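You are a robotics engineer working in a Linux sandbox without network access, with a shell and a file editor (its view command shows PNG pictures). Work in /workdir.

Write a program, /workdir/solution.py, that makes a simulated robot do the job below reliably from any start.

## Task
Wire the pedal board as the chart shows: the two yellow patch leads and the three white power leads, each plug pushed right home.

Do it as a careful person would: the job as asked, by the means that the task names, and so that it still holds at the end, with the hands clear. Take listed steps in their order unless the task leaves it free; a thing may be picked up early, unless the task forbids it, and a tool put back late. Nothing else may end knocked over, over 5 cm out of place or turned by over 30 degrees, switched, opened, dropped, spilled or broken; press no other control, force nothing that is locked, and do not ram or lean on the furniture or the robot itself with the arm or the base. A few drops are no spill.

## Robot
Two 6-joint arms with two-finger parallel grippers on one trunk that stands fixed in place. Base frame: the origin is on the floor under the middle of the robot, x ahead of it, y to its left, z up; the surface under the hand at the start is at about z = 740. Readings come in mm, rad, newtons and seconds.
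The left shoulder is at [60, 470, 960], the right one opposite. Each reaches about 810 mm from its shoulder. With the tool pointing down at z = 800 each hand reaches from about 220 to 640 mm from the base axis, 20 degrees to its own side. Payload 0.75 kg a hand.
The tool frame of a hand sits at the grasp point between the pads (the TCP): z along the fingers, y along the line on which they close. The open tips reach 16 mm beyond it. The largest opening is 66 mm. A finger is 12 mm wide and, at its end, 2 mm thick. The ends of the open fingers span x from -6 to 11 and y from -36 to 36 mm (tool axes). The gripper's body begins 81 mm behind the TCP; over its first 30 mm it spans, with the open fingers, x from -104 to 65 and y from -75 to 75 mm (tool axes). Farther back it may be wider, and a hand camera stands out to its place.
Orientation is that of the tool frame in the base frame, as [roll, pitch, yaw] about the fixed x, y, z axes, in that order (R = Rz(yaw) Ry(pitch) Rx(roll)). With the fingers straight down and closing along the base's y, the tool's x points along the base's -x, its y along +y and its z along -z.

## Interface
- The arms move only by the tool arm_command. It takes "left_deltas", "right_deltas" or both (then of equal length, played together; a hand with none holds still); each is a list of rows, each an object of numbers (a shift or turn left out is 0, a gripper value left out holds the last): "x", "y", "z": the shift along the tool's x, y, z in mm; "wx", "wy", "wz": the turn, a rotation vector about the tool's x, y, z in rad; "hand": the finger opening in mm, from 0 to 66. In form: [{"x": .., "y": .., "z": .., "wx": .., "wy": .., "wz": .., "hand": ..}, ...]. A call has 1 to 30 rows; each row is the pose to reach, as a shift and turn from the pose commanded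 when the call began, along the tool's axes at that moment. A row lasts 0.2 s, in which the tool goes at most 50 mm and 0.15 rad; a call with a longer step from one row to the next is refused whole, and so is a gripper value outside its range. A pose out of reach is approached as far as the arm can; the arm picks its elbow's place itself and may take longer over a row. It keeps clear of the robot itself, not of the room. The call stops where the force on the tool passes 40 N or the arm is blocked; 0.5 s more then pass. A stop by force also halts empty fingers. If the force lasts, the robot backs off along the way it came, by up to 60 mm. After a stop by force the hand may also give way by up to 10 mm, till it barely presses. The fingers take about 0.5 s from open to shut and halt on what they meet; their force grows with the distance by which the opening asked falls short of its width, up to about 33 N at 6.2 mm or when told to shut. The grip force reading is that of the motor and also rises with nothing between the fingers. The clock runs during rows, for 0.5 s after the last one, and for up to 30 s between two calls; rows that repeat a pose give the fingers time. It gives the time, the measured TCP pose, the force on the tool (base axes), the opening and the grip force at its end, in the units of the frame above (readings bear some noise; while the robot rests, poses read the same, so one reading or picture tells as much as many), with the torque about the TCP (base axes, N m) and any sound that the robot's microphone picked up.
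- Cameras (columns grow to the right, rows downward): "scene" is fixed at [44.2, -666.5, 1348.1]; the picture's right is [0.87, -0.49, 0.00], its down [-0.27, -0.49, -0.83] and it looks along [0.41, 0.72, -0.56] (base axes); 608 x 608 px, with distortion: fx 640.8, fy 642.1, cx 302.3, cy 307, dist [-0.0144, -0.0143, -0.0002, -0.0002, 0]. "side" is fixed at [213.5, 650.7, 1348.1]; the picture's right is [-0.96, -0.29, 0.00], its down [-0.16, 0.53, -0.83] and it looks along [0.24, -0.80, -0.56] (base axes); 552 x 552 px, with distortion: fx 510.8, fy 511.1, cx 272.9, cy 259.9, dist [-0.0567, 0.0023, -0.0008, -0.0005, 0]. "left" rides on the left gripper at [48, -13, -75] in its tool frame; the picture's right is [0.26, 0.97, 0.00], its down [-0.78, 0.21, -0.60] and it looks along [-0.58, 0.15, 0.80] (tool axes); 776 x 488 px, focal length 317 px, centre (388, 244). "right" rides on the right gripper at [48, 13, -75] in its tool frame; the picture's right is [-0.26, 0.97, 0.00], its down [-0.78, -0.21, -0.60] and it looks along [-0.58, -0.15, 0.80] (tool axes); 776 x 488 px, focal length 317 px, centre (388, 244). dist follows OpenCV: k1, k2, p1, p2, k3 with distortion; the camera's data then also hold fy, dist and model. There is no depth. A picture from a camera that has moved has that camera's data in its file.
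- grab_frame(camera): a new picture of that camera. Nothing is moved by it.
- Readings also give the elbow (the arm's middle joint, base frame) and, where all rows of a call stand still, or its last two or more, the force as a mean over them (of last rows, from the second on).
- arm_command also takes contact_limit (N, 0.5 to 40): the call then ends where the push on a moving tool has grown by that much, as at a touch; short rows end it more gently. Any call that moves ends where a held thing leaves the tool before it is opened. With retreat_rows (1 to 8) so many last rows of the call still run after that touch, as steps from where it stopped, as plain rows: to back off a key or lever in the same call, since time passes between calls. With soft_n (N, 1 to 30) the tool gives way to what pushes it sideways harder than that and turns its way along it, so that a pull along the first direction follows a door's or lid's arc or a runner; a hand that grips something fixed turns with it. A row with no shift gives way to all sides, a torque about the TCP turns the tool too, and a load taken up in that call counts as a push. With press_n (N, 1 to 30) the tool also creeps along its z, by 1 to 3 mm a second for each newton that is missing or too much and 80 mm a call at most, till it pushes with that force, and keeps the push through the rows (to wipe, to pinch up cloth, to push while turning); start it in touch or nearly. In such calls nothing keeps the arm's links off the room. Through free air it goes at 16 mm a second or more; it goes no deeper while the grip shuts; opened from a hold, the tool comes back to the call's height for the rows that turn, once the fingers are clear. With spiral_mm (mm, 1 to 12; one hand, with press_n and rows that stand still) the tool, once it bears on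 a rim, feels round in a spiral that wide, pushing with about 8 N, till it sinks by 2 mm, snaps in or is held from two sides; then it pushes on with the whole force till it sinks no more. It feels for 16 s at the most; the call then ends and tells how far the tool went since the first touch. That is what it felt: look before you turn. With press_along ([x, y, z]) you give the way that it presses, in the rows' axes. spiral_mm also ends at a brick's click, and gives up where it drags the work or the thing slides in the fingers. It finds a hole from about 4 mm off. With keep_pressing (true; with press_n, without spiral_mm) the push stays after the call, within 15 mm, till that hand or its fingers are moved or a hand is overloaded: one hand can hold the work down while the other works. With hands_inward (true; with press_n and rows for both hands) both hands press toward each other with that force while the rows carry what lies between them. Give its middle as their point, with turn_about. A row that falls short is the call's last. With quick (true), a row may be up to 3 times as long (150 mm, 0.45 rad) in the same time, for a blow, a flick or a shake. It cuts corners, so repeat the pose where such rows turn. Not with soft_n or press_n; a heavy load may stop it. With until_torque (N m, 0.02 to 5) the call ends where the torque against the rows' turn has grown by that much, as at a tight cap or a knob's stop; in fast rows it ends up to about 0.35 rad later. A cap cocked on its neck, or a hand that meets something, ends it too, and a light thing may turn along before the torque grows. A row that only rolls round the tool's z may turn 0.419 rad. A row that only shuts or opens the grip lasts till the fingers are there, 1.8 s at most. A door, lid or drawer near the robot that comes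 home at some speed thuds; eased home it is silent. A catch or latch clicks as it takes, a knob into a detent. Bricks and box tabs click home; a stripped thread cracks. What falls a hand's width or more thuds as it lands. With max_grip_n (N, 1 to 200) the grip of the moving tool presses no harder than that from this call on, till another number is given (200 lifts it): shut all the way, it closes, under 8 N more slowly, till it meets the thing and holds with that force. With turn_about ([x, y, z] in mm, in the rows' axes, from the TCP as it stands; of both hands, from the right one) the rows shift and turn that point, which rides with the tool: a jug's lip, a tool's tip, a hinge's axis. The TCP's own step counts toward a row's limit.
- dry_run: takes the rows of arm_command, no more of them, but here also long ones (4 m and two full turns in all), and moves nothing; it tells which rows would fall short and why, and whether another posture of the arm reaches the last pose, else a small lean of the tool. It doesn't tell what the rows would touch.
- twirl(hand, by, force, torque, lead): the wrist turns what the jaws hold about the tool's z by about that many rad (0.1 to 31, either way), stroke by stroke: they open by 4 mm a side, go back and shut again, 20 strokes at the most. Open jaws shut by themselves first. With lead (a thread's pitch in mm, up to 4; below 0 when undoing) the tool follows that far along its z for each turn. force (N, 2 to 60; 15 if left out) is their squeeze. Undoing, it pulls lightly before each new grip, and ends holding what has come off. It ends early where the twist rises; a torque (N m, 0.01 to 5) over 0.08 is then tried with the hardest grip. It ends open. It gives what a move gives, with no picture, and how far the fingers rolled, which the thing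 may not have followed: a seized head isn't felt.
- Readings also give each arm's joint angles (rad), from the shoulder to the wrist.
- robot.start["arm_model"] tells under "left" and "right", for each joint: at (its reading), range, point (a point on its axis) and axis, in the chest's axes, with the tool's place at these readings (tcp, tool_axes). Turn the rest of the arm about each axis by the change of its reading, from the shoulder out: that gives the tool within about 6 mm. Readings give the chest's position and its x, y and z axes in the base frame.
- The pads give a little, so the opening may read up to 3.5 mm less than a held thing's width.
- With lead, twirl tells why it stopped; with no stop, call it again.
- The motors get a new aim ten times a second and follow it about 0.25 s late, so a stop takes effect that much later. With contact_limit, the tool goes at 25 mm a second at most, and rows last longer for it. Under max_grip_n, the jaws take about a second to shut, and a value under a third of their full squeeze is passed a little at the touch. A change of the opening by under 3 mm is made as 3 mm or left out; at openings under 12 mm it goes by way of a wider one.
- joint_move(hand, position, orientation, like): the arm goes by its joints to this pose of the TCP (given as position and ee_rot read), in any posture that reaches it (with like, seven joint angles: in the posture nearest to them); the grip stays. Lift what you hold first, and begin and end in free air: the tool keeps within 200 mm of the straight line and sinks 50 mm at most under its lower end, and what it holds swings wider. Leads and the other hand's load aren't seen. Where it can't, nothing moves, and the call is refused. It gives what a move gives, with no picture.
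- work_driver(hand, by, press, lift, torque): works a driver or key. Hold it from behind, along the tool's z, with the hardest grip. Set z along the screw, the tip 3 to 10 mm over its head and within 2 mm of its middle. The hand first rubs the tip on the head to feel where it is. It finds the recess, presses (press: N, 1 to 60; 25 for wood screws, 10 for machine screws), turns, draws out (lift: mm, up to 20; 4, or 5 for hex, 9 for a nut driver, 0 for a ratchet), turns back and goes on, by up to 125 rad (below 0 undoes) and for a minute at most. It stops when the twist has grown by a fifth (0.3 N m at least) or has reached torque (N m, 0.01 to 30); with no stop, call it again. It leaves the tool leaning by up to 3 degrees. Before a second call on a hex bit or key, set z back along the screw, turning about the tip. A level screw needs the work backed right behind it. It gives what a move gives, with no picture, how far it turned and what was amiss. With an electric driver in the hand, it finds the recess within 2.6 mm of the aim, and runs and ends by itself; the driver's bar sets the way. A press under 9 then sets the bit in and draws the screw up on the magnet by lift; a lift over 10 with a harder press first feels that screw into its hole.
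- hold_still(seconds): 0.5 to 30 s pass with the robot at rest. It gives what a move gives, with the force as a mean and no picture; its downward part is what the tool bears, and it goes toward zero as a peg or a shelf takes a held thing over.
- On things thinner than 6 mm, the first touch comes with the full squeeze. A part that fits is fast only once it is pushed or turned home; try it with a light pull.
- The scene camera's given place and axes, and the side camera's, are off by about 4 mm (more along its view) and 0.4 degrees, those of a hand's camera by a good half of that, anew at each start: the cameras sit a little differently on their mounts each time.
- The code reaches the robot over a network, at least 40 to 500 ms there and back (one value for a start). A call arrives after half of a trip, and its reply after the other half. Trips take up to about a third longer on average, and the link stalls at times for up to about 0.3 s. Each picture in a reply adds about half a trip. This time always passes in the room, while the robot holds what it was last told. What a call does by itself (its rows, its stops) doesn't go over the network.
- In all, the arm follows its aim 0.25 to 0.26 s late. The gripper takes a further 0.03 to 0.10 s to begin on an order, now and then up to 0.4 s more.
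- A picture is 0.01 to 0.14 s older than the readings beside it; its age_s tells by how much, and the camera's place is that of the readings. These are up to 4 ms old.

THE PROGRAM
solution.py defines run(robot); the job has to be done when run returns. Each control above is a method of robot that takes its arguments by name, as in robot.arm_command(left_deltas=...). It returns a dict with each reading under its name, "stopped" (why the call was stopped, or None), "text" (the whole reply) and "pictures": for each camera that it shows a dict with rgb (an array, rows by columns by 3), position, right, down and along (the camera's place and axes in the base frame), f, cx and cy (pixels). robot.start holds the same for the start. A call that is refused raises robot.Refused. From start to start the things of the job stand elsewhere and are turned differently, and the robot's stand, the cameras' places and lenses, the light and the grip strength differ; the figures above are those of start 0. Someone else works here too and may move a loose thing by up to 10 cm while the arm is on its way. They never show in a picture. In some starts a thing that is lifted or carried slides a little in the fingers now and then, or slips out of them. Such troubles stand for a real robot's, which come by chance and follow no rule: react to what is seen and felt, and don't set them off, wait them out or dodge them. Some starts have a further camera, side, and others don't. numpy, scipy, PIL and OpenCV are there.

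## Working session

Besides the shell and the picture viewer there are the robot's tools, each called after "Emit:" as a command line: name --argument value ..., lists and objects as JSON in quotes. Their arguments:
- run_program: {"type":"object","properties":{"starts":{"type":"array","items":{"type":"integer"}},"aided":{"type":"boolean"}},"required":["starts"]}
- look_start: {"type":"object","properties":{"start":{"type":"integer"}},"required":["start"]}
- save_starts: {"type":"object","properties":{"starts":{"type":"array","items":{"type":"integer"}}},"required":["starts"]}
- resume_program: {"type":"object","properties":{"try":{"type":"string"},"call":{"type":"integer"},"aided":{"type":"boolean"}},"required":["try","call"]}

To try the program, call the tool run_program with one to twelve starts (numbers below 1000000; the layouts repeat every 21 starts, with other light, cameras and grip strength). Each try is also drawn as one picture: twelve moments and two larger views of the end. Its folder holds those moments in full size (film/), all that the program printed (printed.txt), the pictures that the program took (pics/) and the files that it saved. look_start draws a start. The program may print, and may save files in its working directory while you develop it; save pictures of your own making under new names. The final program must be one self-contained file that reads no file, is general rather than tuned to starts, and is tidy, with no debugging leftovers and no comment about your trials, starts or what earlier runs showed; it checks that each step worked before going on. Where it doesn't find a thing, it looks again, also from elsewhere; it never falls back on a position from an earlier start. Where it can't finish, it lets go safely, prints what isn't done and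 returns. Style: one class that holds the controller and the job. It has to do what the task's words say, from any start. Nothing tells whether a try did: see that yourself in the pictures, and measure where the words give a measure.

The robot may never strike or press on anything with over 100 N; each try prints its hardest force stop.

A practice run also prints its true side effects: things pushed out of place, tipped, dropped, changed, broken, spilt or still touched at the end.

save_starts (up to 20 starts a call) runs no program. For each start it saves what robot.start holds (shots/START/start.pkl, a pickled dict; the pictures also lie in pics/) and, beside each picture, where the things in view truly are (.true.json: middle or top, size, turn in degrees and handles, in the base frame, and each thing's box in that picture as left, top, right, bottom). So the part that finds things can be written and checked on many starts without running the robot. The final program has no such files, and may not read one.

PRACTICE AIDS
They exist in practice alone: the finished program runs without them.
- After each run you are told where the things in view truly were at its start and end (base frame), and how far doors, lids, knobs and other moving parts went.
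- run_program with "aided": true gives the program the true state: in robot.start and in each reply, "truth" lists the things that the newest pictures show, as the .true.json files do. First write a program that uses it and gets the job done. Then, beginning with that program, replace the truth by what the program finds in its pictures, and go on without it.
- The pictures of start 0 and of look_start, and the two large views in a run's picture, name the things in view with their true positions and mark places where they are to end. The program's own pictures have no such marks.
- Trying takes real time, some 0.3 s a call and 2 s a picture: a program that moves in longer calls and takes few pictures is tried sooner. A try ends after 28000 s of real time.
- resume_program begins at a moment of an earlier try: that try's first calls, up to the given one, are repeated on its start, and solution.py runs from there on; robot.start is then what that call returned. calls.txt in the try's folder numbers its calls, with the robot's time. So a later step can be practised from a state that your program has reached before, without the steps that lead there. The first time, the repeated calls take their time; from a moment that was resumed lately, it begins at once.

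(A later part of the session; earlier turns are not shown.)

```bash
cd /workdir && sed -n 920,1352p job.py
```

```text
                    self.travel(hand, inv(self.board()) @ self.posed([x, y * SIDE[hand], 990], 0), 150)
                if not arm.sighted:
                    rgb = self.look(hand)
                    self.fit_fingers(hand, rgb)
                    self.find_board(hand, rgb)
            if not arm.sighted:
                raise Setback('the pedal board was not found')

    def overlook(self, x, y):
        """Look down on this place of the table and measure the seated plugs; gives the camera and its pictures."""
        hand = HANDS[int((self.board() @ [x, y, 0, 1])[1] < 0)]
        self.travel(hand, self.reachable(hand, self.posed([x, y, 140], 0)), 100, 66)
        rgb = self.look(hand, 6)
        camera, images = self.camera(hand), {kind: self.plug_colour(rgb, kind) for kind in WIRING}
        for plug in self.plugs:
            near = self.arms[hand].fixed and abs(SOCKETS[plug.socket] - camera[1, 3]) < 130
            if near and (plug.seated or plug.slack >= LOST):
                self.see_seated(camera, images[plug.kind], plug)
        return camera, images

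    def survey(self, x, y, kinds):
        """The loose plugs of these kinds that can be seen from over this place."""
        camera, images = self.overlook(x, y)
        return [plug for kind in kinds for plug in self.find_plugs(camera, images[kind], kind)]

    def clutter(self, plug):
        """Look down on a loose plug; gives the points of other leads near it, along and across it.

        The pin shines down its middle, so a lead over it is told by being bright across its whole width."""
        x, y = self.plug_middle(plug.pose)[:2]
        camera, images = self.overlook(min(x - 40, -100), y)
        pose, share = self.fit_plug(camera, images[plug.kind], plug.kind, plug.pose, [5, 5, .3, .1, .01], (10, 6, 3, 2))
        if share < SEEN:
            plug.slack = 30
            raise Setback('the plug is not where it was')
        plug.pose, way, points = pose, self.heading(pose[3]), []
        along, aside = np.meshgrid(np.arange(-85, 86), np.arange(-50, 51))
        pin = (abs(aside) < 6) & (along > -3) & (along < TIP[plug.kind] + 5)
        shiny = pin | (abs(aside) < RADIUS[plug.kind] - 2) & (along > -BODY[plug.kind]) & (along < 0)
        width = np.interp(along, [-85, -SLEEVE_END, -32, -29], [31, 5, 6, RADIUS[plug.kind] + 2.5])
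        own = pin | (abs(aside) < width) & (along < 5)
        for kind, image in images.items():
            view = self.rectify(image, camera, pose[:3], way, np.cross(EZ, way), along.shape[::-1], 1.)
            view = cv2.morphologyEx(view, cv2.MORPH_TOPHAT, np.ones((25, 25), np.uint8))
            view /= np.median([other.score for other in self.plugs if other.kind == kind])
            bright = cv2.morphologyEx(np.uint8(view > .35), cv2.MORPH_OPEN, np.ones((3, 3), np.uint8)) > 0
            bright &= ~(own if kind == plug.kind else shiny)
            cover = (abs(aside) < 6) & (along > 2) & (along < TIP[plug.kind] + 8) & (view > .6)
            if cover[abs(aside[:, 0]) < 4].any(1).all():
                bright |= cover
            points.append(np.stack([along, aside], -1)[bright])
        overhead = [(x, other.pose[1]) for other in self.plugs if other.seated for x in np.arange(-50, 0, .3)]
        overhead = (np.reshape(overhead, (-1, 2)) - pose[:2]) @ rot(pose[3] * EZ)[:2, :2]
        return np.r_[self.bridged(np.vstack(points)), overhead]

    @staticmethod
    def bridged(points):
        """These points near a plug, and the piece of lead across its body that joins those on its two sides."""
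        left, right = points[points[:, 1] > 0], points[points[:, 1] < 0]
        apart = cdist(left, right)
        if not apart.size or apart.min() > 34:
            return points
        first, last = np.unravel_index(apart.argmin(), apart.shape)
        bridge = np.linspace(left[first], right[last], int(4 * apart.min()))
        return np.r_[points, bridge[bridge[:, 0] < 0]]

    def find_leads(self):
        found = []
        for k, (x, y) in enumerate(VIEWS):
            found = self.distinct(found + self.survey(x, y, WIRING))
            leads, mismatches = zip(*(self.pair(kind, found) for kind in WIRING))
            if k >= 3 and max(mismatches) < 15:
                break
        if None in leads:
            raise Setback('not all plugs were found')
        for kind, some in zip(WIRING, leads):
            self.assign(kind, some)

    def locate(self):
        """Find the loose plugs that may have moved, and tell which is which."""
        def weakness(old, new):
            if new is None or new.kind != old.kind:
                return 9 if new is None else 99
            weak = 25 * (max(0, .88 - new.share) + max(0, .65 - new.score / old.score))
            weak += max(0, abs(new.pose[1]) - max(300, abs(old.pose[1]) + 10)) / 15
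            return weak if weak < 4.5 and norm(new.pose[:2] - old.partner.pose[:2]) < 420 + old.partner.slack else 99

        def cost(old, new):
            if new is None:
                return weakness(old, new)
            way = norm(old.pose[:2] - new.pose[:2]) + 20 * norm(self.heading(old.pose[3]) - self.heading(new.pose[3]))
            return np.log1p((way / old.slack) ** 2) + weakness(old, new)

        known, found, visited = self.loose(), [], [(0, 1e3)]
        doubtful, matched = [plug for plug in known if plug.slack > STILL], known
        while doubtful and len(visited) < 12:
            plug = min(doubtful, key=lambda plug: norm(plug.pose[:2] - visited[-1]))
            x, y = self.plug_middle(plug.pose)[:2] + np.random.uniform(-10, 10, 2)
            views = [(min(x - 40, -100), y)] + sorted(VIEWS, key=lambda v: abs(v[1] - y) + abs(v[0] - x + 40) / 2)
            visited.append(next((view for view in views if cdist([view], visited).min() > 35), views[0]))
            found = self.distinct(found + self.survey(*visited[-1], {plug.kind for plug in known}))
            known = self.loose()
            options = found + [None] * len(known)
            costs = np.reshape([cost(a, b) for a in known for b in options], (len(known), len(options)))
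            matched = [options[i] for i in linear_sum_assignment(costs)[1]]
            stirred = [new or old for old, new in zip(known, matched)
                       if old.slack > STILL or new and norm(new.pose[:2] - old.pose[:2]) > 15]
            doubtful = [old for old, new in zip(known, matched) if weakness(old, new) > .7 * len(visited) and
                        any(other.kind == old.kind and norm(old.pose[:2] - other.pose[:2]) < 110 + old.slack
                            for other in stirred)]
        for old, new in zip(known, matched):
            if new is not None:
                old.pose, old.slack = new.pose, STILL

    def doubt_seats(self):
        for plug in self.plugs:
            plug.gap = None

    def inspect(self):
        """Look at the seated plugs whose depth is unknown; once none is loose, at all of them afresh."""
        seated = [plug for plug in self.plugs if plug.seated]
        if not self.loose():
            self.doubt_seats()
        for x, aside in ((-110, 20), (-150, -20), (-150, 60), (-80, -50)):
            for plug in sorted(seated, key=lambda plug: plug.pose[1]):
                if plug.gap is None:
                    self.survey(x, plug.pose[1] + aside, [])

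    # ---------------------------------------------------------------- handling a plug

    def held(self, hand):
        return self.tool(hand) @ self.arms[hand].hold

    def check_grip(self, hand, kind):
        if abs(self.reading[hand + '_grip_width'] - (2 * RADIUS[kind] - 1.7)) > 1.2:
            raise Setback('the fingers do not hold the plug alone')

    def see_hold(self, hand, kind, rgb):
        """Measure how the plug sits between the fingers."""
        arm = self.arms[hand]
        self.check_grip(hand, kind)
        upright = self.posed([0, 0, 0], arm.tilt)
        plug = upright @ arm.hold
        guess = np.array([plug[0, 3], 0, plug[2, 3], 0, np.arcsin(plug[2, 0])])
        pose, share = self.fit_plug(upright @ self.mount(hand), self.plug_colour(rgb, kind), kind, guess,
                                    [3, .3, 3, .006, .1], (12, 8, 4, 2))
        slid = self.plug_middle(pose) + 13 * EX + self.grasp_pose(kind, np.zeros(5), arm.tilt)[:3, 3]
        if share < .35 or abs(pose[4]) > .3 or abs(slid[0]) > 8 or slid[2] < -3.5:
            raise Setback('the plug sits badly in the fingers')
        arm.hold = inv(upright) @ self.plug_frame(pose)

    def pinch(self, hand, plug, tilt, roll=0., ahead=0., leeway=7.):
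        """Close the fingers round a plug that lies on the table or sits in its socket; gives their height on it.

        They come down from straight above or, to reach under a seated plug, along their own length."""
        kind, arm, level = plug.kind, self.arms[hand], TABLE + RADIUS[plug.kind]
        arm.tilt, arm.roll = tilt, roll
        slant = np.tan(tilt) * self.overhung(plug, 55)
        above = self.grasp_pose(kind, plug.pose, tilt, 55, roll, min(ahead, 0) - 55 * slant)
        self.travel(hand, above, 70, 2 * RADIUS[kind] + 8)
        for up in (20, 6):
            rgb = self.look(hand)
            pose, share = self.fit_plug(self.camera(hand), self.plug_colour(rgb, kind), kind, plug.pose,
                                        [3, 3, 1.5, .1, .05], (12, 12, 6, 3, 2))
            if share < SEEN:
                raise Setback('the plug is not where it was')
            plug.pose = pose if self.plug_middle(pose)[2] > level + 2.5 else np.r_[pose[:2], level, pose[3], 0]
            strains = [min(50, self.strain(hand, self.grasp_pose(kind, plug.pose, t, 0, roll, ahead))) for t in TILTS]
            arm.tilt = TILTS[np.argmin(strains + 20 * abs(TILTS - tilt))]
            self.go(hand, self.grasp_pose(kind, plug.pose, arm.tilt, up, roll, ahead - up * slant), stride=12)
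        up = -.5 if plug.pose[2] == level else -2.5
        if self.settle(hand, self.grasp_pose(kind, plug.pose, arm.tilt, up, roll, ahead), [2.5, 2, 1.5], 3)[2] > leeway:
            raise Setback('something is in the way of the fingers')
        if not self.grip(hand, 0, 3):
            raise Setback('the fingers caught on something')
        return up

    def pick(self, hand, plug, tilt, roll=0.):
        """Take hold of a plug by its body, noting a place on the table where it could be put back."""
        arm, kind = self.arms[hand], plug.kind
        up = self.pinch(hand, plug, tilt, roll, leeway=7 if plug.seated or plug.fails > 2 else 3.5)
        self.check_grip(hand, kind)
        arm.plug, arm.hold = plug, inv(self.grasp_pose(kind, np.zeros(5), arm.tilt, up))
        arm.source = np.r_[min(plug.pose[0], -TIP[kind] - 30), plug.pose[1], TABLE + RADIUS[kind], plug.pose[3], 0]

    def slide_out(self, plug, points):
        """Draw a plug along the table, out from under or beside the leads that lie at these points."""
        plug.slides += 1
        ahead, pose, strains = self.way_out(plug, points)
        hand, tilt = self.cheapest(strains)
        self.stir(plug, pose)
        self.pinch(hand, plug, tilt, ahead=ahead)
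        if self.reading[hand + '_grip_width'] > 2 * RADIUS[plug.kind]:
            raise Setback('the fingers do not hold the plug alone')
        self.go(hand, shifted(self.tool(hand), *(pose - plug.pose)[:2], 1), stride=8)
        plug.pose = pose
        self.release(hand)

    def draw_back(self, hand, way, up=0.):
        """Pull the held plug back along its own length."""
        self.go(hand, shifted(self.tool(hand), *(up * EZ - way * self.held(hand)[:3, 0])), stride=12)

    def withdraw(self, hand):
        """Pull the held plug out of its socket."""
        self.draw_back(hand, self.held(hand)[0, 3] + TIP[self.arms[hand].plug.kind] + 5)

    def lay(self, hand, plug, pose):
        """Put the held plug down on the table."""
        arm = self.arms[hand]
        goal, arm.roll = self.grasp_pose(plug.kind, pose, arm.tilt, 1.5), 0.
        level = min(45, goal[2, 3] + norm(goal[:2, 3] - self.tool(hand)[:2, 3]))
        self.travel(hand, shifted(goal, z=10), level, stride=20)
        self.go(hand, goal, stride=6)
        plug.pose = pose
        self.release(hand)

    def release(self, hand):
        arm = self.arms[hand]
        arm.plug = arm.hold = None
        self.grip(hand, min(66, max(20, self.reading[hand + '_grip_width'] + 9)))
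        here = self.tool(hand)
        self.go(hand, shifted(here, *rot(arm.roll * EX)[:, 2] * max(0, 60 - here[2, 3])), stride=20)

    def push(self, hand, plug, force):
        """Push along the plug, harder whenever it stops, until it snaps home; False if it does not enter.

        A long pin wedges if the hand drifts, so while it slides in it is kept on the line where it entered."""
        kind, self.snapped, here = plug.kind, False, self.held(hand)
        mouth, gap = None, -here[0, 3]
        for _ in range(26):
            before, sliding = gap, 13 < gap < TIP[kind] - 6
            if mouth is None or not sliding:
                mouth = here[:3, 3] + gap * here[:3, 0]
                mouth[0] = 0
            self.press(hand, mouth, force, 3. if sliding else 1.5 * (gap < TIP[kind] - 3))
            here = self.held(hand)
            gap = -here[0, 3]
            if self.snapped:
                self.press(hand, mouth, min(force, 18), 1.)
            if self.snapped or gap < -2.5 or force >= PROBE[kind] and gap > TIP[kind] - 3:
                break
            if before - gap < (2 if force < 25 else .7) or force < 10:
                force += 3
                if force > (16 if gap > 14 else 31 if TIP[kind] - 6 > gap > 1 else 22):
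                    break
        self.press(hand, mouth, 0)
        if force > 20:
            self.doubt_board(4)
        return self.snapped or gap < TIP[kind] - 3

    def make_fast(self, hand, plug):
        """Unless it has snapped in, see how the held plug sits and push again; False if it is not well inside."""
        gap = 0
        for _ in range(3):
            if self.snapped:
                return True
            self.doubt_board(1.5)
            self.see_hold(hand, plug.kind, self.look(hand))
            gap = FLUSH[plug.kind] - self.held(hand)[0, 3]
            if gap > TIP[plug.kind] - 3 or not self.push(hand, plug, 13):
                return False
            if gap < 1.5:
                break
        return self.snapped or gap < TIP[plug.kind] / 2

    def tip_at(self, hand, x, y=0., z=0.):
        """Tool pose that brings the tip of the held plug to this place before its socket."""
        arm = self.arms[hand]
        return frame(rot(arm.roll * EX), [x - TIP[arm.plug.kind], SOCKETS[arm.plug.socket] + y, z]) @ inv(arm.hold)

    def approach(self, hand, plug):
        """Carry the held plug before its socket and check on it and on the board, if need be from higher up."""
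        arm = self.arms[hand]
        arm.roll = self.best_roll(hand, plug, arm.tilt)
        for height, expected in ((30, 3), (75, 5)):
            self.travel(hand, self.tip_at(hand, -15, 0, height), 45, stride=20)
            self.see_hold(hand, plug.kind, self.look(hand, expected))
            if arm.fixed or arm.matches > 1:
                break

    def insert(self, hand, plug):
        """Aim the held plug at its socket and push it home."""
        for y, z in AIMS:
            self.go(hand, self.tip_at(hand, -12, y, z), self.tip_at(hand, -9, y, z), stride=10)
            self.see_hold(hand, plug.kind, self.look(hand))
            self.go(hand, self.tip_at(hand, -5, y, z), stride=5, insist=True)
            if norm(self.settle(hand, self.tip_at(hand, -2, y, z), [3, 1.5, 1.5], 5)[1:]) > 4:
                raise Setback('the plug is held back')
            self.go(hand, self.tip_at(hand, .5, y, z), stride=5)
            if self.push(hand, plug, 4) and self.make_fast(hand, plug):
                return
            self.withdraw(hand)
        raise Setback('the plug does not go into its socket')

    def best_roll(self, hand, plug, tilt):
        return ROLLS[self.seat_costs(hand, plug.kind, plug.socket, tilt).argmin()]

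    def leave_seated(self, hand, plug, firm):
        plug.seated, plug.firm, plug.pose, plug.slack = True, firm, self.home(plug), STILL
        plug.gap = 0. if self.snapped else None
        self.release(hand)

    def stir(self, plug, target):
        """Note which loose plugs may move as this one is taken to the target."""
        swept = np.vstack([self.course(plug.kind, plug.pose + (target - plug.pose) * [t, t, 0, 0, 0], plug.partner.pose)
                           for t in (0, .5, 1)])
        for other in self.loose():
            if cdist(swept, self.course(other.kind, other.pose, other.partner.pose)).min() < 25:
                other.slack = max(other.slack, 15)
        plug.slack, plug.partner.slack = 30, 50

    def wire(self, plug, stage):
        """Take the plug to this place on the table, or else to its socket, or to a place from where an arm can."""
        if plug.slack > STILL:
            raise Setback('the plug is not to be seen')
        points = self.clutter(plug)
        grasps, sockets = self.grasp_costs(plug.kind, plug.pose), self.socket_costs(plug.kind, plug.socket)
        hemmed = self.in_the_way(plug.kind, points, 0) + self.over_pin(plug.kind, points) > 7
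        if (hemmed or grasps.min() >= CRAMPED) and plug.slides < 3 or np.isinf(grasps.min()):
            return self.slide_out(plug, points)
        plug.slides = 0
        costs = grasps + (sockets if stage is None else self.grasp_costs(plug.kind, stage) + CARRYING)
        if stage is None and costs.min() > sockets.min() + RELAY:
            spot, carry = self.staging(plug, grasps, sockets)
            if spot is not None:
                stage, costs = spot, carry
        hand, tilt = self.cheapest(costs)
        self.stir(plug, self.home(plug) if stage is None else stage)
        self.pick(hand, plug, tilt)
        self.draw_back(hand, TIP[plug.kind] + 3, 5)
        if stage is not None:
            return self.lay(hand, plug, stage)
        if not plug.partner.seated:
            plug.partner.pose = self.trailed(plug.partner, plug.partner.pose, plug.pose)
        self.approach(hand, plug)
        self.insert(hand, plug)
        self.leave_seated(hand, plug, self.snapped)

    def reseat(self, plug):
        """Take hold of a plug that stands out of its socket and push it home; if that was of no use, pull it out."""
        hand, tilt = self.cheapest(self.socket_costs(plug.kind, plug.socket))
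        plug.pose = self.home(plug) - [plug.gap or 0, 0, 0, 0, 0]
        try:
            self.pick(hand, plug, tilt, self.best_roll(hand, plug, tilt))
        except Setback:
            if plug.gap is None:
                self.lose(plug, self.home(plug))
            plug.gap = None
            raise
        plug.seated = self.snapped = False
        if plug.pushed and (plug.gap or 0) > 2.5:
            self.withdraw(hand)
            raise Setback('something keeps the plug from going home')
        if not self.make_fast(hand, plug):
            self.withdraw(hand)
            self.insert(hand, plug)
        plug.pushed = True
        self.leave_seated(hand, plug, True)

    @staticmethod
    def lose(plug, place):
        """Note that a plug was last seen at this place and has to be looked for."""
        plug.seated, plug.firm, plug.pushed, plug.slack = False, False, False, LOST
        plug.pose = np.r_[min(-50, place[0]), place[1], TABLE + RADIUS[plug.kind], 0, 0]

    def put_down(self, hand):
        """Put the held plug back, or every other time on a free place, unless it is gone or well inside its socket."""
        arm = self.arms[hand]
        plug, arm.plug, place = arm.plug, None, self.held(hand)[:3, 3]
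        self.lose(plug, place)
        if self.reading[hand + '_grip_width'] > 5 and norm(place - self.home(plug)[:3]) > .55 * TIP[plug.kind]:
            self.draw_back(hand, max(0, place[0] + TIP[plug.kind] + 25))
            grasps = np.full((len(HANDS), len(TILTS)), np.inf)
            grasps[HANDS.index(hand), TILTS == arm.tilt] = 0
            spot = None if plug.fails % 2 else self.staging(plug, grasps, self.socket_costs(plug.kind, plug.socket))[0]
            self.lay(hand, plug, arm.source if spot is None else spot)

    def recover(self):
        """Put down whatever is held and lift the hands."""
        for hand, arm in self.arms.items():
            if arm.plug is not None:
                self.put_down(hand)
            if arm.hold is not None or self.tool(hand)[2, 3] < 45:
                self.release(hand)
            for _ in range(2):
                if not arm.anchored:
                    self.anchor(hand)

    def undone(self):
        return [plug for plug in self.plugs
                if not (plug.seated and plug.firm) or plug.gap is None or plug.gap > (1.5 if plug.pushed else 1)]

    def advance(self):
        """Do the next step of the job; False when nothing is left to do."""
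        self.recover()
        if not self.plugs:
            self.prepare()
            self.find_leads()
        self.locate()
        self.inspect()
        if not self.undone():
            return False
        out = [plug for plug in self.undone() if plug.seated and (plug.turns < 4 or not self.loose())]
        plug, stage = (min(out, key=lambda plug: plug.turns), None) if out else self.next_move()
        plug.turns, plug.fails = plug.turns + 1, plug.fails + 1
        if plug.seated:
            self.reseat(plug)
        else:
            self.wire(plug, stage)
        plug.fails -= 1
        return True

    def attempt(self, step, *arguments):
        """Carry out a step; None if it met with a setback."""
        try:
            return step(*arguments)
        except (Setback, self.robot.Refused, np.linalg.LinAlgError) as why:
            print('Setback:', why)
            return None

    def run(self):
        """Work until every plug has been seen home, then clear the hands and tell what is left undone."""
        for _ in range(STEPS):
            if self.attempt(self.advance) is False:
                break
        for _ in range(2):
            self.attempt(self.recover)
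            for hand in sorted(HANDS, key=lambda hand: SIDE[hand] * self.read_pose(hand)[1, 3]):
                self.attempt(self.park, hand, 170, 1030)
        if not self.plugs:
            print('Not done: the board or its leads were not found.')
        for plug in self.undone():
            print(f'Not done: the {plug.kind} plug of {plug.socket} is not known to be home.')
```

```bash
cd /workdir && cat dev.py
```

```text
# ======================= development harness =======================
import pickle, time, os, traceback, sys, builtins
np.set_printoptions(linewidth=200, suppress=True, precision=1)
LOG = open('log.txt', 'w')
def print(*a): builtins.print(*a, file=LOG, flush=True)
f = lambda v, n=1: '[' + ' '.join(f'{x:.{n}f}' for x in v) + ']'
class Proxy:
    def __init__(self, robot):
        self.r = robot; self.start = robot.start; self.Refused = robot.Refused; self.log = []; self.n = 0; self.top = 0
    def __getattr__(self, name):
        def call(**kw):
            out = getattr(self.r, name)(**kw); self.n += 1
            self.log.append((self.n, name, kw if name != 'arm_command' else list(kw), {k: v for k, v in out.items() if k not in ('pictures', 'text')}))
            if out.get('stopped'): print('! STOP', self.n, out['stopped'])
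            for l in out.get('text', '').split('\n'):
                if (not l.startswith(('left', 'right', 'chest', 't:', 'taken', 'stop', 'stops')) or 'reach' in l or ' hand' in l) and 'stops so far' not in l and l.strip() != 'heard: snap' and l.strip(): print('! TEXT', self.n, l[:200])
            return out
        return call
class Dev(PedalBoardWirer):
    def look(self, hand, *a, **k):
        before = self.tool(hand); B = PedalBoardWirer.look
        try: self.rgb = B(self, hand, *a, **k)
        finally:
            d = twist(before, self.tool(hand))
            print(f'    look {self.robot.n} {hand} m={self.arms[hand].matches} tcp', f(self.tool(hand)[:3, 3]), 'corr', f(d[:3]), f(d[3:] * 1000, 0), 'board', f(self.state[:3]), round(self.state[3] * 1000, 1))
            self.robot.log[-1][3]['est'] = dict(hand=hand, camera=self.camera(hand), tool=self.tool(hand), state=self.state.copy(), mount=self.mount(hand), width=self.reading[hand + '_grip_width'], board=self.board(), tilt=self.arms[hand].tilt)
        return self.rgb
    def find_board(self, hand, rgb):
        ok = super().find_board(hand, rgb); print('  find_board', self.robot.n, hand, ok, f(self.state[:3]), round(self.state[3] * 1000, 1)); return ok
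    def fit_fingers(self, hand, rgb):
        share = super().fit_fingers(hand, rgb); print('  fingers', hand, round(share, 2), f(self.state[MOUNT[hand]][:3]), f(self.state[MOUNT[hand]][3:] * 1000)); return share
    def fit_plug(self, camera, image, kind, guess, spread, reaches, *a, **k):
        out = super().fit_plug(camera, image, kind, guess, spread, reaches, *a, **k); pose, share = out[:2]
        if reaches[0] > 8:
            uv, n = self.plug_outline(camera, kind, pose[:3], self.heading(pose[3], pose[4]))
            c = np.int32(np.clip(uv.mean(0), [110, 110], [665, 377]))
            I = cv2.resize(self.rgb[c[1] - 110:c[1] + 110, c[0] - 110:c[0] + 110, ::-1], None, fx=2, fy=2, interpolation=cv2.INTER_CUBIC)
            for u in (uv - c + 110.5) * 2 - .5: cv2.circle(I, np.int32(u * 16), 18, (0, 0, 255), -1, cv2.LINE_AA, 4)
            I = np.ascontiguousarray(I[::-1, ::-1]); cv2.putText(I, f'{self.robot.n} {share:.2f}', (5, 25), 0, .9, (0, 255, 0), 2)
            cv2.imwrite(f'fit{self.robot.n:03d}.jpg', I)
            print('     fit', kind, f(pose[:3]), f(np.degrees(pose[3:])), round(share, 2))
        return out
    def survey(self, *a):
        P = super().survey(*a); print('     seen', *[f'{p.kind[0]}{f([p.pose[0], p.pose[1], np.degrees(p.pose[3])], 0)}{p.share:.2f}/{p.score:.0f}' for p in self.distinct(P)], '| gaps', *[f'{p.kind[0]}{SOCKETS[p.socket]:.0f}:{p.gap:.1f}' for p in self.plugs if p.seated and p.gap is not None]); return P
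    def find_leads(self):
        super().find_leads()
        for p in self.plugs: print('  plan', p.kind, f([p.pose[0], p.pose[1], np.degrees(p.pose[3])], 0), p.socket, SOCKETS[p.socket])
    def wire(self, plug, stage):
        self.cur = plug; print(f'WIRE {self.robot.n} {plug.socket} {SOCKETS[plug.socket]} real {time.time() - T0:.0f}' + (' SHIFT' if stage is not None else ''))
        return super().wire(plug, stage)
    def attempt(self, step, *a):
        def inner():
            try: return step(*a)
            except (Setback, self.robot.Refused) as e:
                print('! SETBACK', self.robot.n, [fr.name for fr in traceback.extract_tb(e.__traceback__)][1:][-5:]); raise
        return super().attempt(inner)
    def next_move(self):
        self.save(str(self.robot.n)); print('  loose', *[f'{p.kind[0]}{f([p.pose[0], p.pose[1], np.degrees(p.pose[3])], 0)}>{SOCKETS[p.socket]:.0f}' + '?' * int(p.slack > STILL) for p in self.loose()])
        out = super().next_move(); t, c = self.forecast([p.pose for p in self.plugs]); i = [p is out[0] for p in self.plugs].index(True); print(f'  forecast {t.min():.2f} now {c[i]:.2f}'); return out
    def inspect(self):
        if not self.loose(): self.save(str(self.robot.n))
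        n = self.robot.n; super().inspect()
        if self.robot.n > n: print('INSPECT', self.robot.n, *[f'{p.kind[0]}{SOCKETS[p.socket]:.0f}:{p.gap if p.gap is None else round(p.gap, 1)}' for p in self.plugs])
    def reseat(self, plug):
        self.cur = plug; print(f'RESEAT {self.robot.n} {plug.socket} {plug.gap}')
        return super().reseat(plug)
    def go(self, hand, *goals, **k):
        arm = self.arms[hand]; q0 = arm.q; super().go(hand, *goals, **k)
        self.robot.log[-1][3]['go'] = dict(hand=hand, q0=q0, q=arm.q, command=arm.command, aim=self.inverse(hand, arm.command, arm.q)[0], miss=twist(goals[-1], self.tool(hand)), lag=arm.lag.copy(), tool=self.tool(hand))
    def pick(self, hand, plug, tilt, *a):
        print(f' PICK {self.robot.n} {hand} tilt {np.degrees(tilt):.0f} at', f([plug.pose[0], plug.pose[1], np.degrees(plug.pose[3])], 0))
        try: super().pick(hand, plug, tilt, *a)
        finally: self.show(hand, f'   picked {self.tool(hand)[2, 3] - self.grasp_pose(plug.kind, plug.pose, self.arms[hand].tilt)[2, 3]:.1f} pitch {np.degrees(plug.pose[4]):.0f} tilt {np.degrees(self.arms[hand].tilt):.0f}')
    def clutter(self, plug):
        pts = super().clutter(plug); n = self.in_the_way(plug.kind, pts, 0) + self.over_pin(plug.kind, pts); print("  clutter", self.robot.n, n, "pin", self.over_pin(plug.kind, pts))
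        if n:
            hand = self.robot.log[-1][2]['camera']; way = self.heading(plug.pose[3])
            V = self.rectify(self.rgb, self.camera(hand), plug.pose[:3], way, np.cross(EZ, way), (342, 202), 2.)[..., ::-1].copy()
            for a, b in np.int32(pts[(abs(pts) < [85, 50]).all(1)]): V[2 * (b + 50), 2 * (a + 85)] = (0, 0, 255)
            ahead, pose, _ = self.way_out(plug, pts); s = (pose - plug.pose)[:3] @ rot(plug.pose[3] * EZ); p = np.array([2 * (ahead - 15 + 85), 100])
            if n > 7: cv2.arrowedLine(V, p, np.int32(p + 2 * s[:2]), (0, 255, 0), 2)
            cv2.putText(V, f'{self.robot.n} n{n}', (2, 14), 0, .5, (0, 255, 0), 1); cv2.imwrite(f'clut{self.robot.n:03d}.jpg', V)
        return pts
    def slide_out(self, plug, points):
        ahead, pose, _ = self.way_out(plug, points); print(f'! SLIDE {self.robot.n} {plug.socket} site {ahead} by', f((pose - plug.pose)[:2], 0)); return super().slide_out(plug, points)
    def lay(self, hand, plug, pose, *a):
        print(f' LAY {self.robot.n}', f(pose)); super().lay(hand, plug, pose, *a)
    def push(self, hand, plug, *a, **k):
        self.show(hand, '      at  ', True); n = self.robot.n
        ok = super().push(hand, plug, *a, **k); self.show(hand, f' PUSH {ok} snap {self.snapped} n {self.robot.n - n} max {self.peak_force} roll {np.degrees(self.arms[hand].roll):.0f} q {f(self.arms[hand].q, 2)}', True); self.peak_force = 0; return ok
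    def make_fast(self, hand, plug):
        ok = super().make_fast(hand, plug)
        if not self.snapped: print(f' FAST {self.robot.n} {ok}')
        return ok
    peak_force = 0
    def press(self, hand, kind, force, *a, **k):
        self.peak_force = max(self.peak_force, force)
        try: super().press(hand, kind, force, *a, **k)
        finally: self.show(hand, f'      F {force:2.0f}' + ' SNAP' * self.snapped, True)
    def save(self, name):
        d = {k: v for k, v in self.__dict__.items() if k not in ('robot', 'rgb', 'landmarks')}
        d['reading'] = {k: v for k, v in d['reading'].items() if k != 'pictures'}
        pickle.dump(d, open(f'ck_{name}.pkl', 'wb'))
    @classmethod
    def load(cls, robot, run, n):
        j = cls.__new__(cls); j.__dict__.update(pickle.load(open(f'/workdir/runs/{run}/ck_{n}.pkl', 'rb'))); j.robot = robot; robot.n = n
        j.landmarks = j.draw_landmarks()
        return j
    def show(self, hand, tag='', tip=False):
        r = self.reading; arm = self.arms[hand]
        P = self.held(hand) @ frame(place=[TIP[self.cur.kind], 0, 0]) if tip else self.tool(hand)
        print(tag, self.robot.n, f(P[:3, 3] - ([0, SOCKETS[self.cur.socket], 0] if tip else 0)), f(np.degrees([P[1, 0], P[2, 0]])) if tip else '', 'F', f(self.board()[:3, :3].T @ r[hand + '_contact_force']), 'w', r[hand + '_grip_width'], r[hand + '_grasp_force'])
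def run(robot):
    global T0
    p = Proxy(robot); T0 = time.time()
    try: experiment(p)
    except Exception: print(traceback.format_exc())
    pickle.dump(p.log, open('log.pkl', 'wb')); print('END real', round(time.time() - T0), 'calls', p.n)
def experiment(robot):
    Dev(robot).run()
```

```bash
cd /workdir && cat job.py dev.py > solution.py && python3 -c "import ast;ast.parse(open('solution.py').read())"
```

```text
(no output)
```

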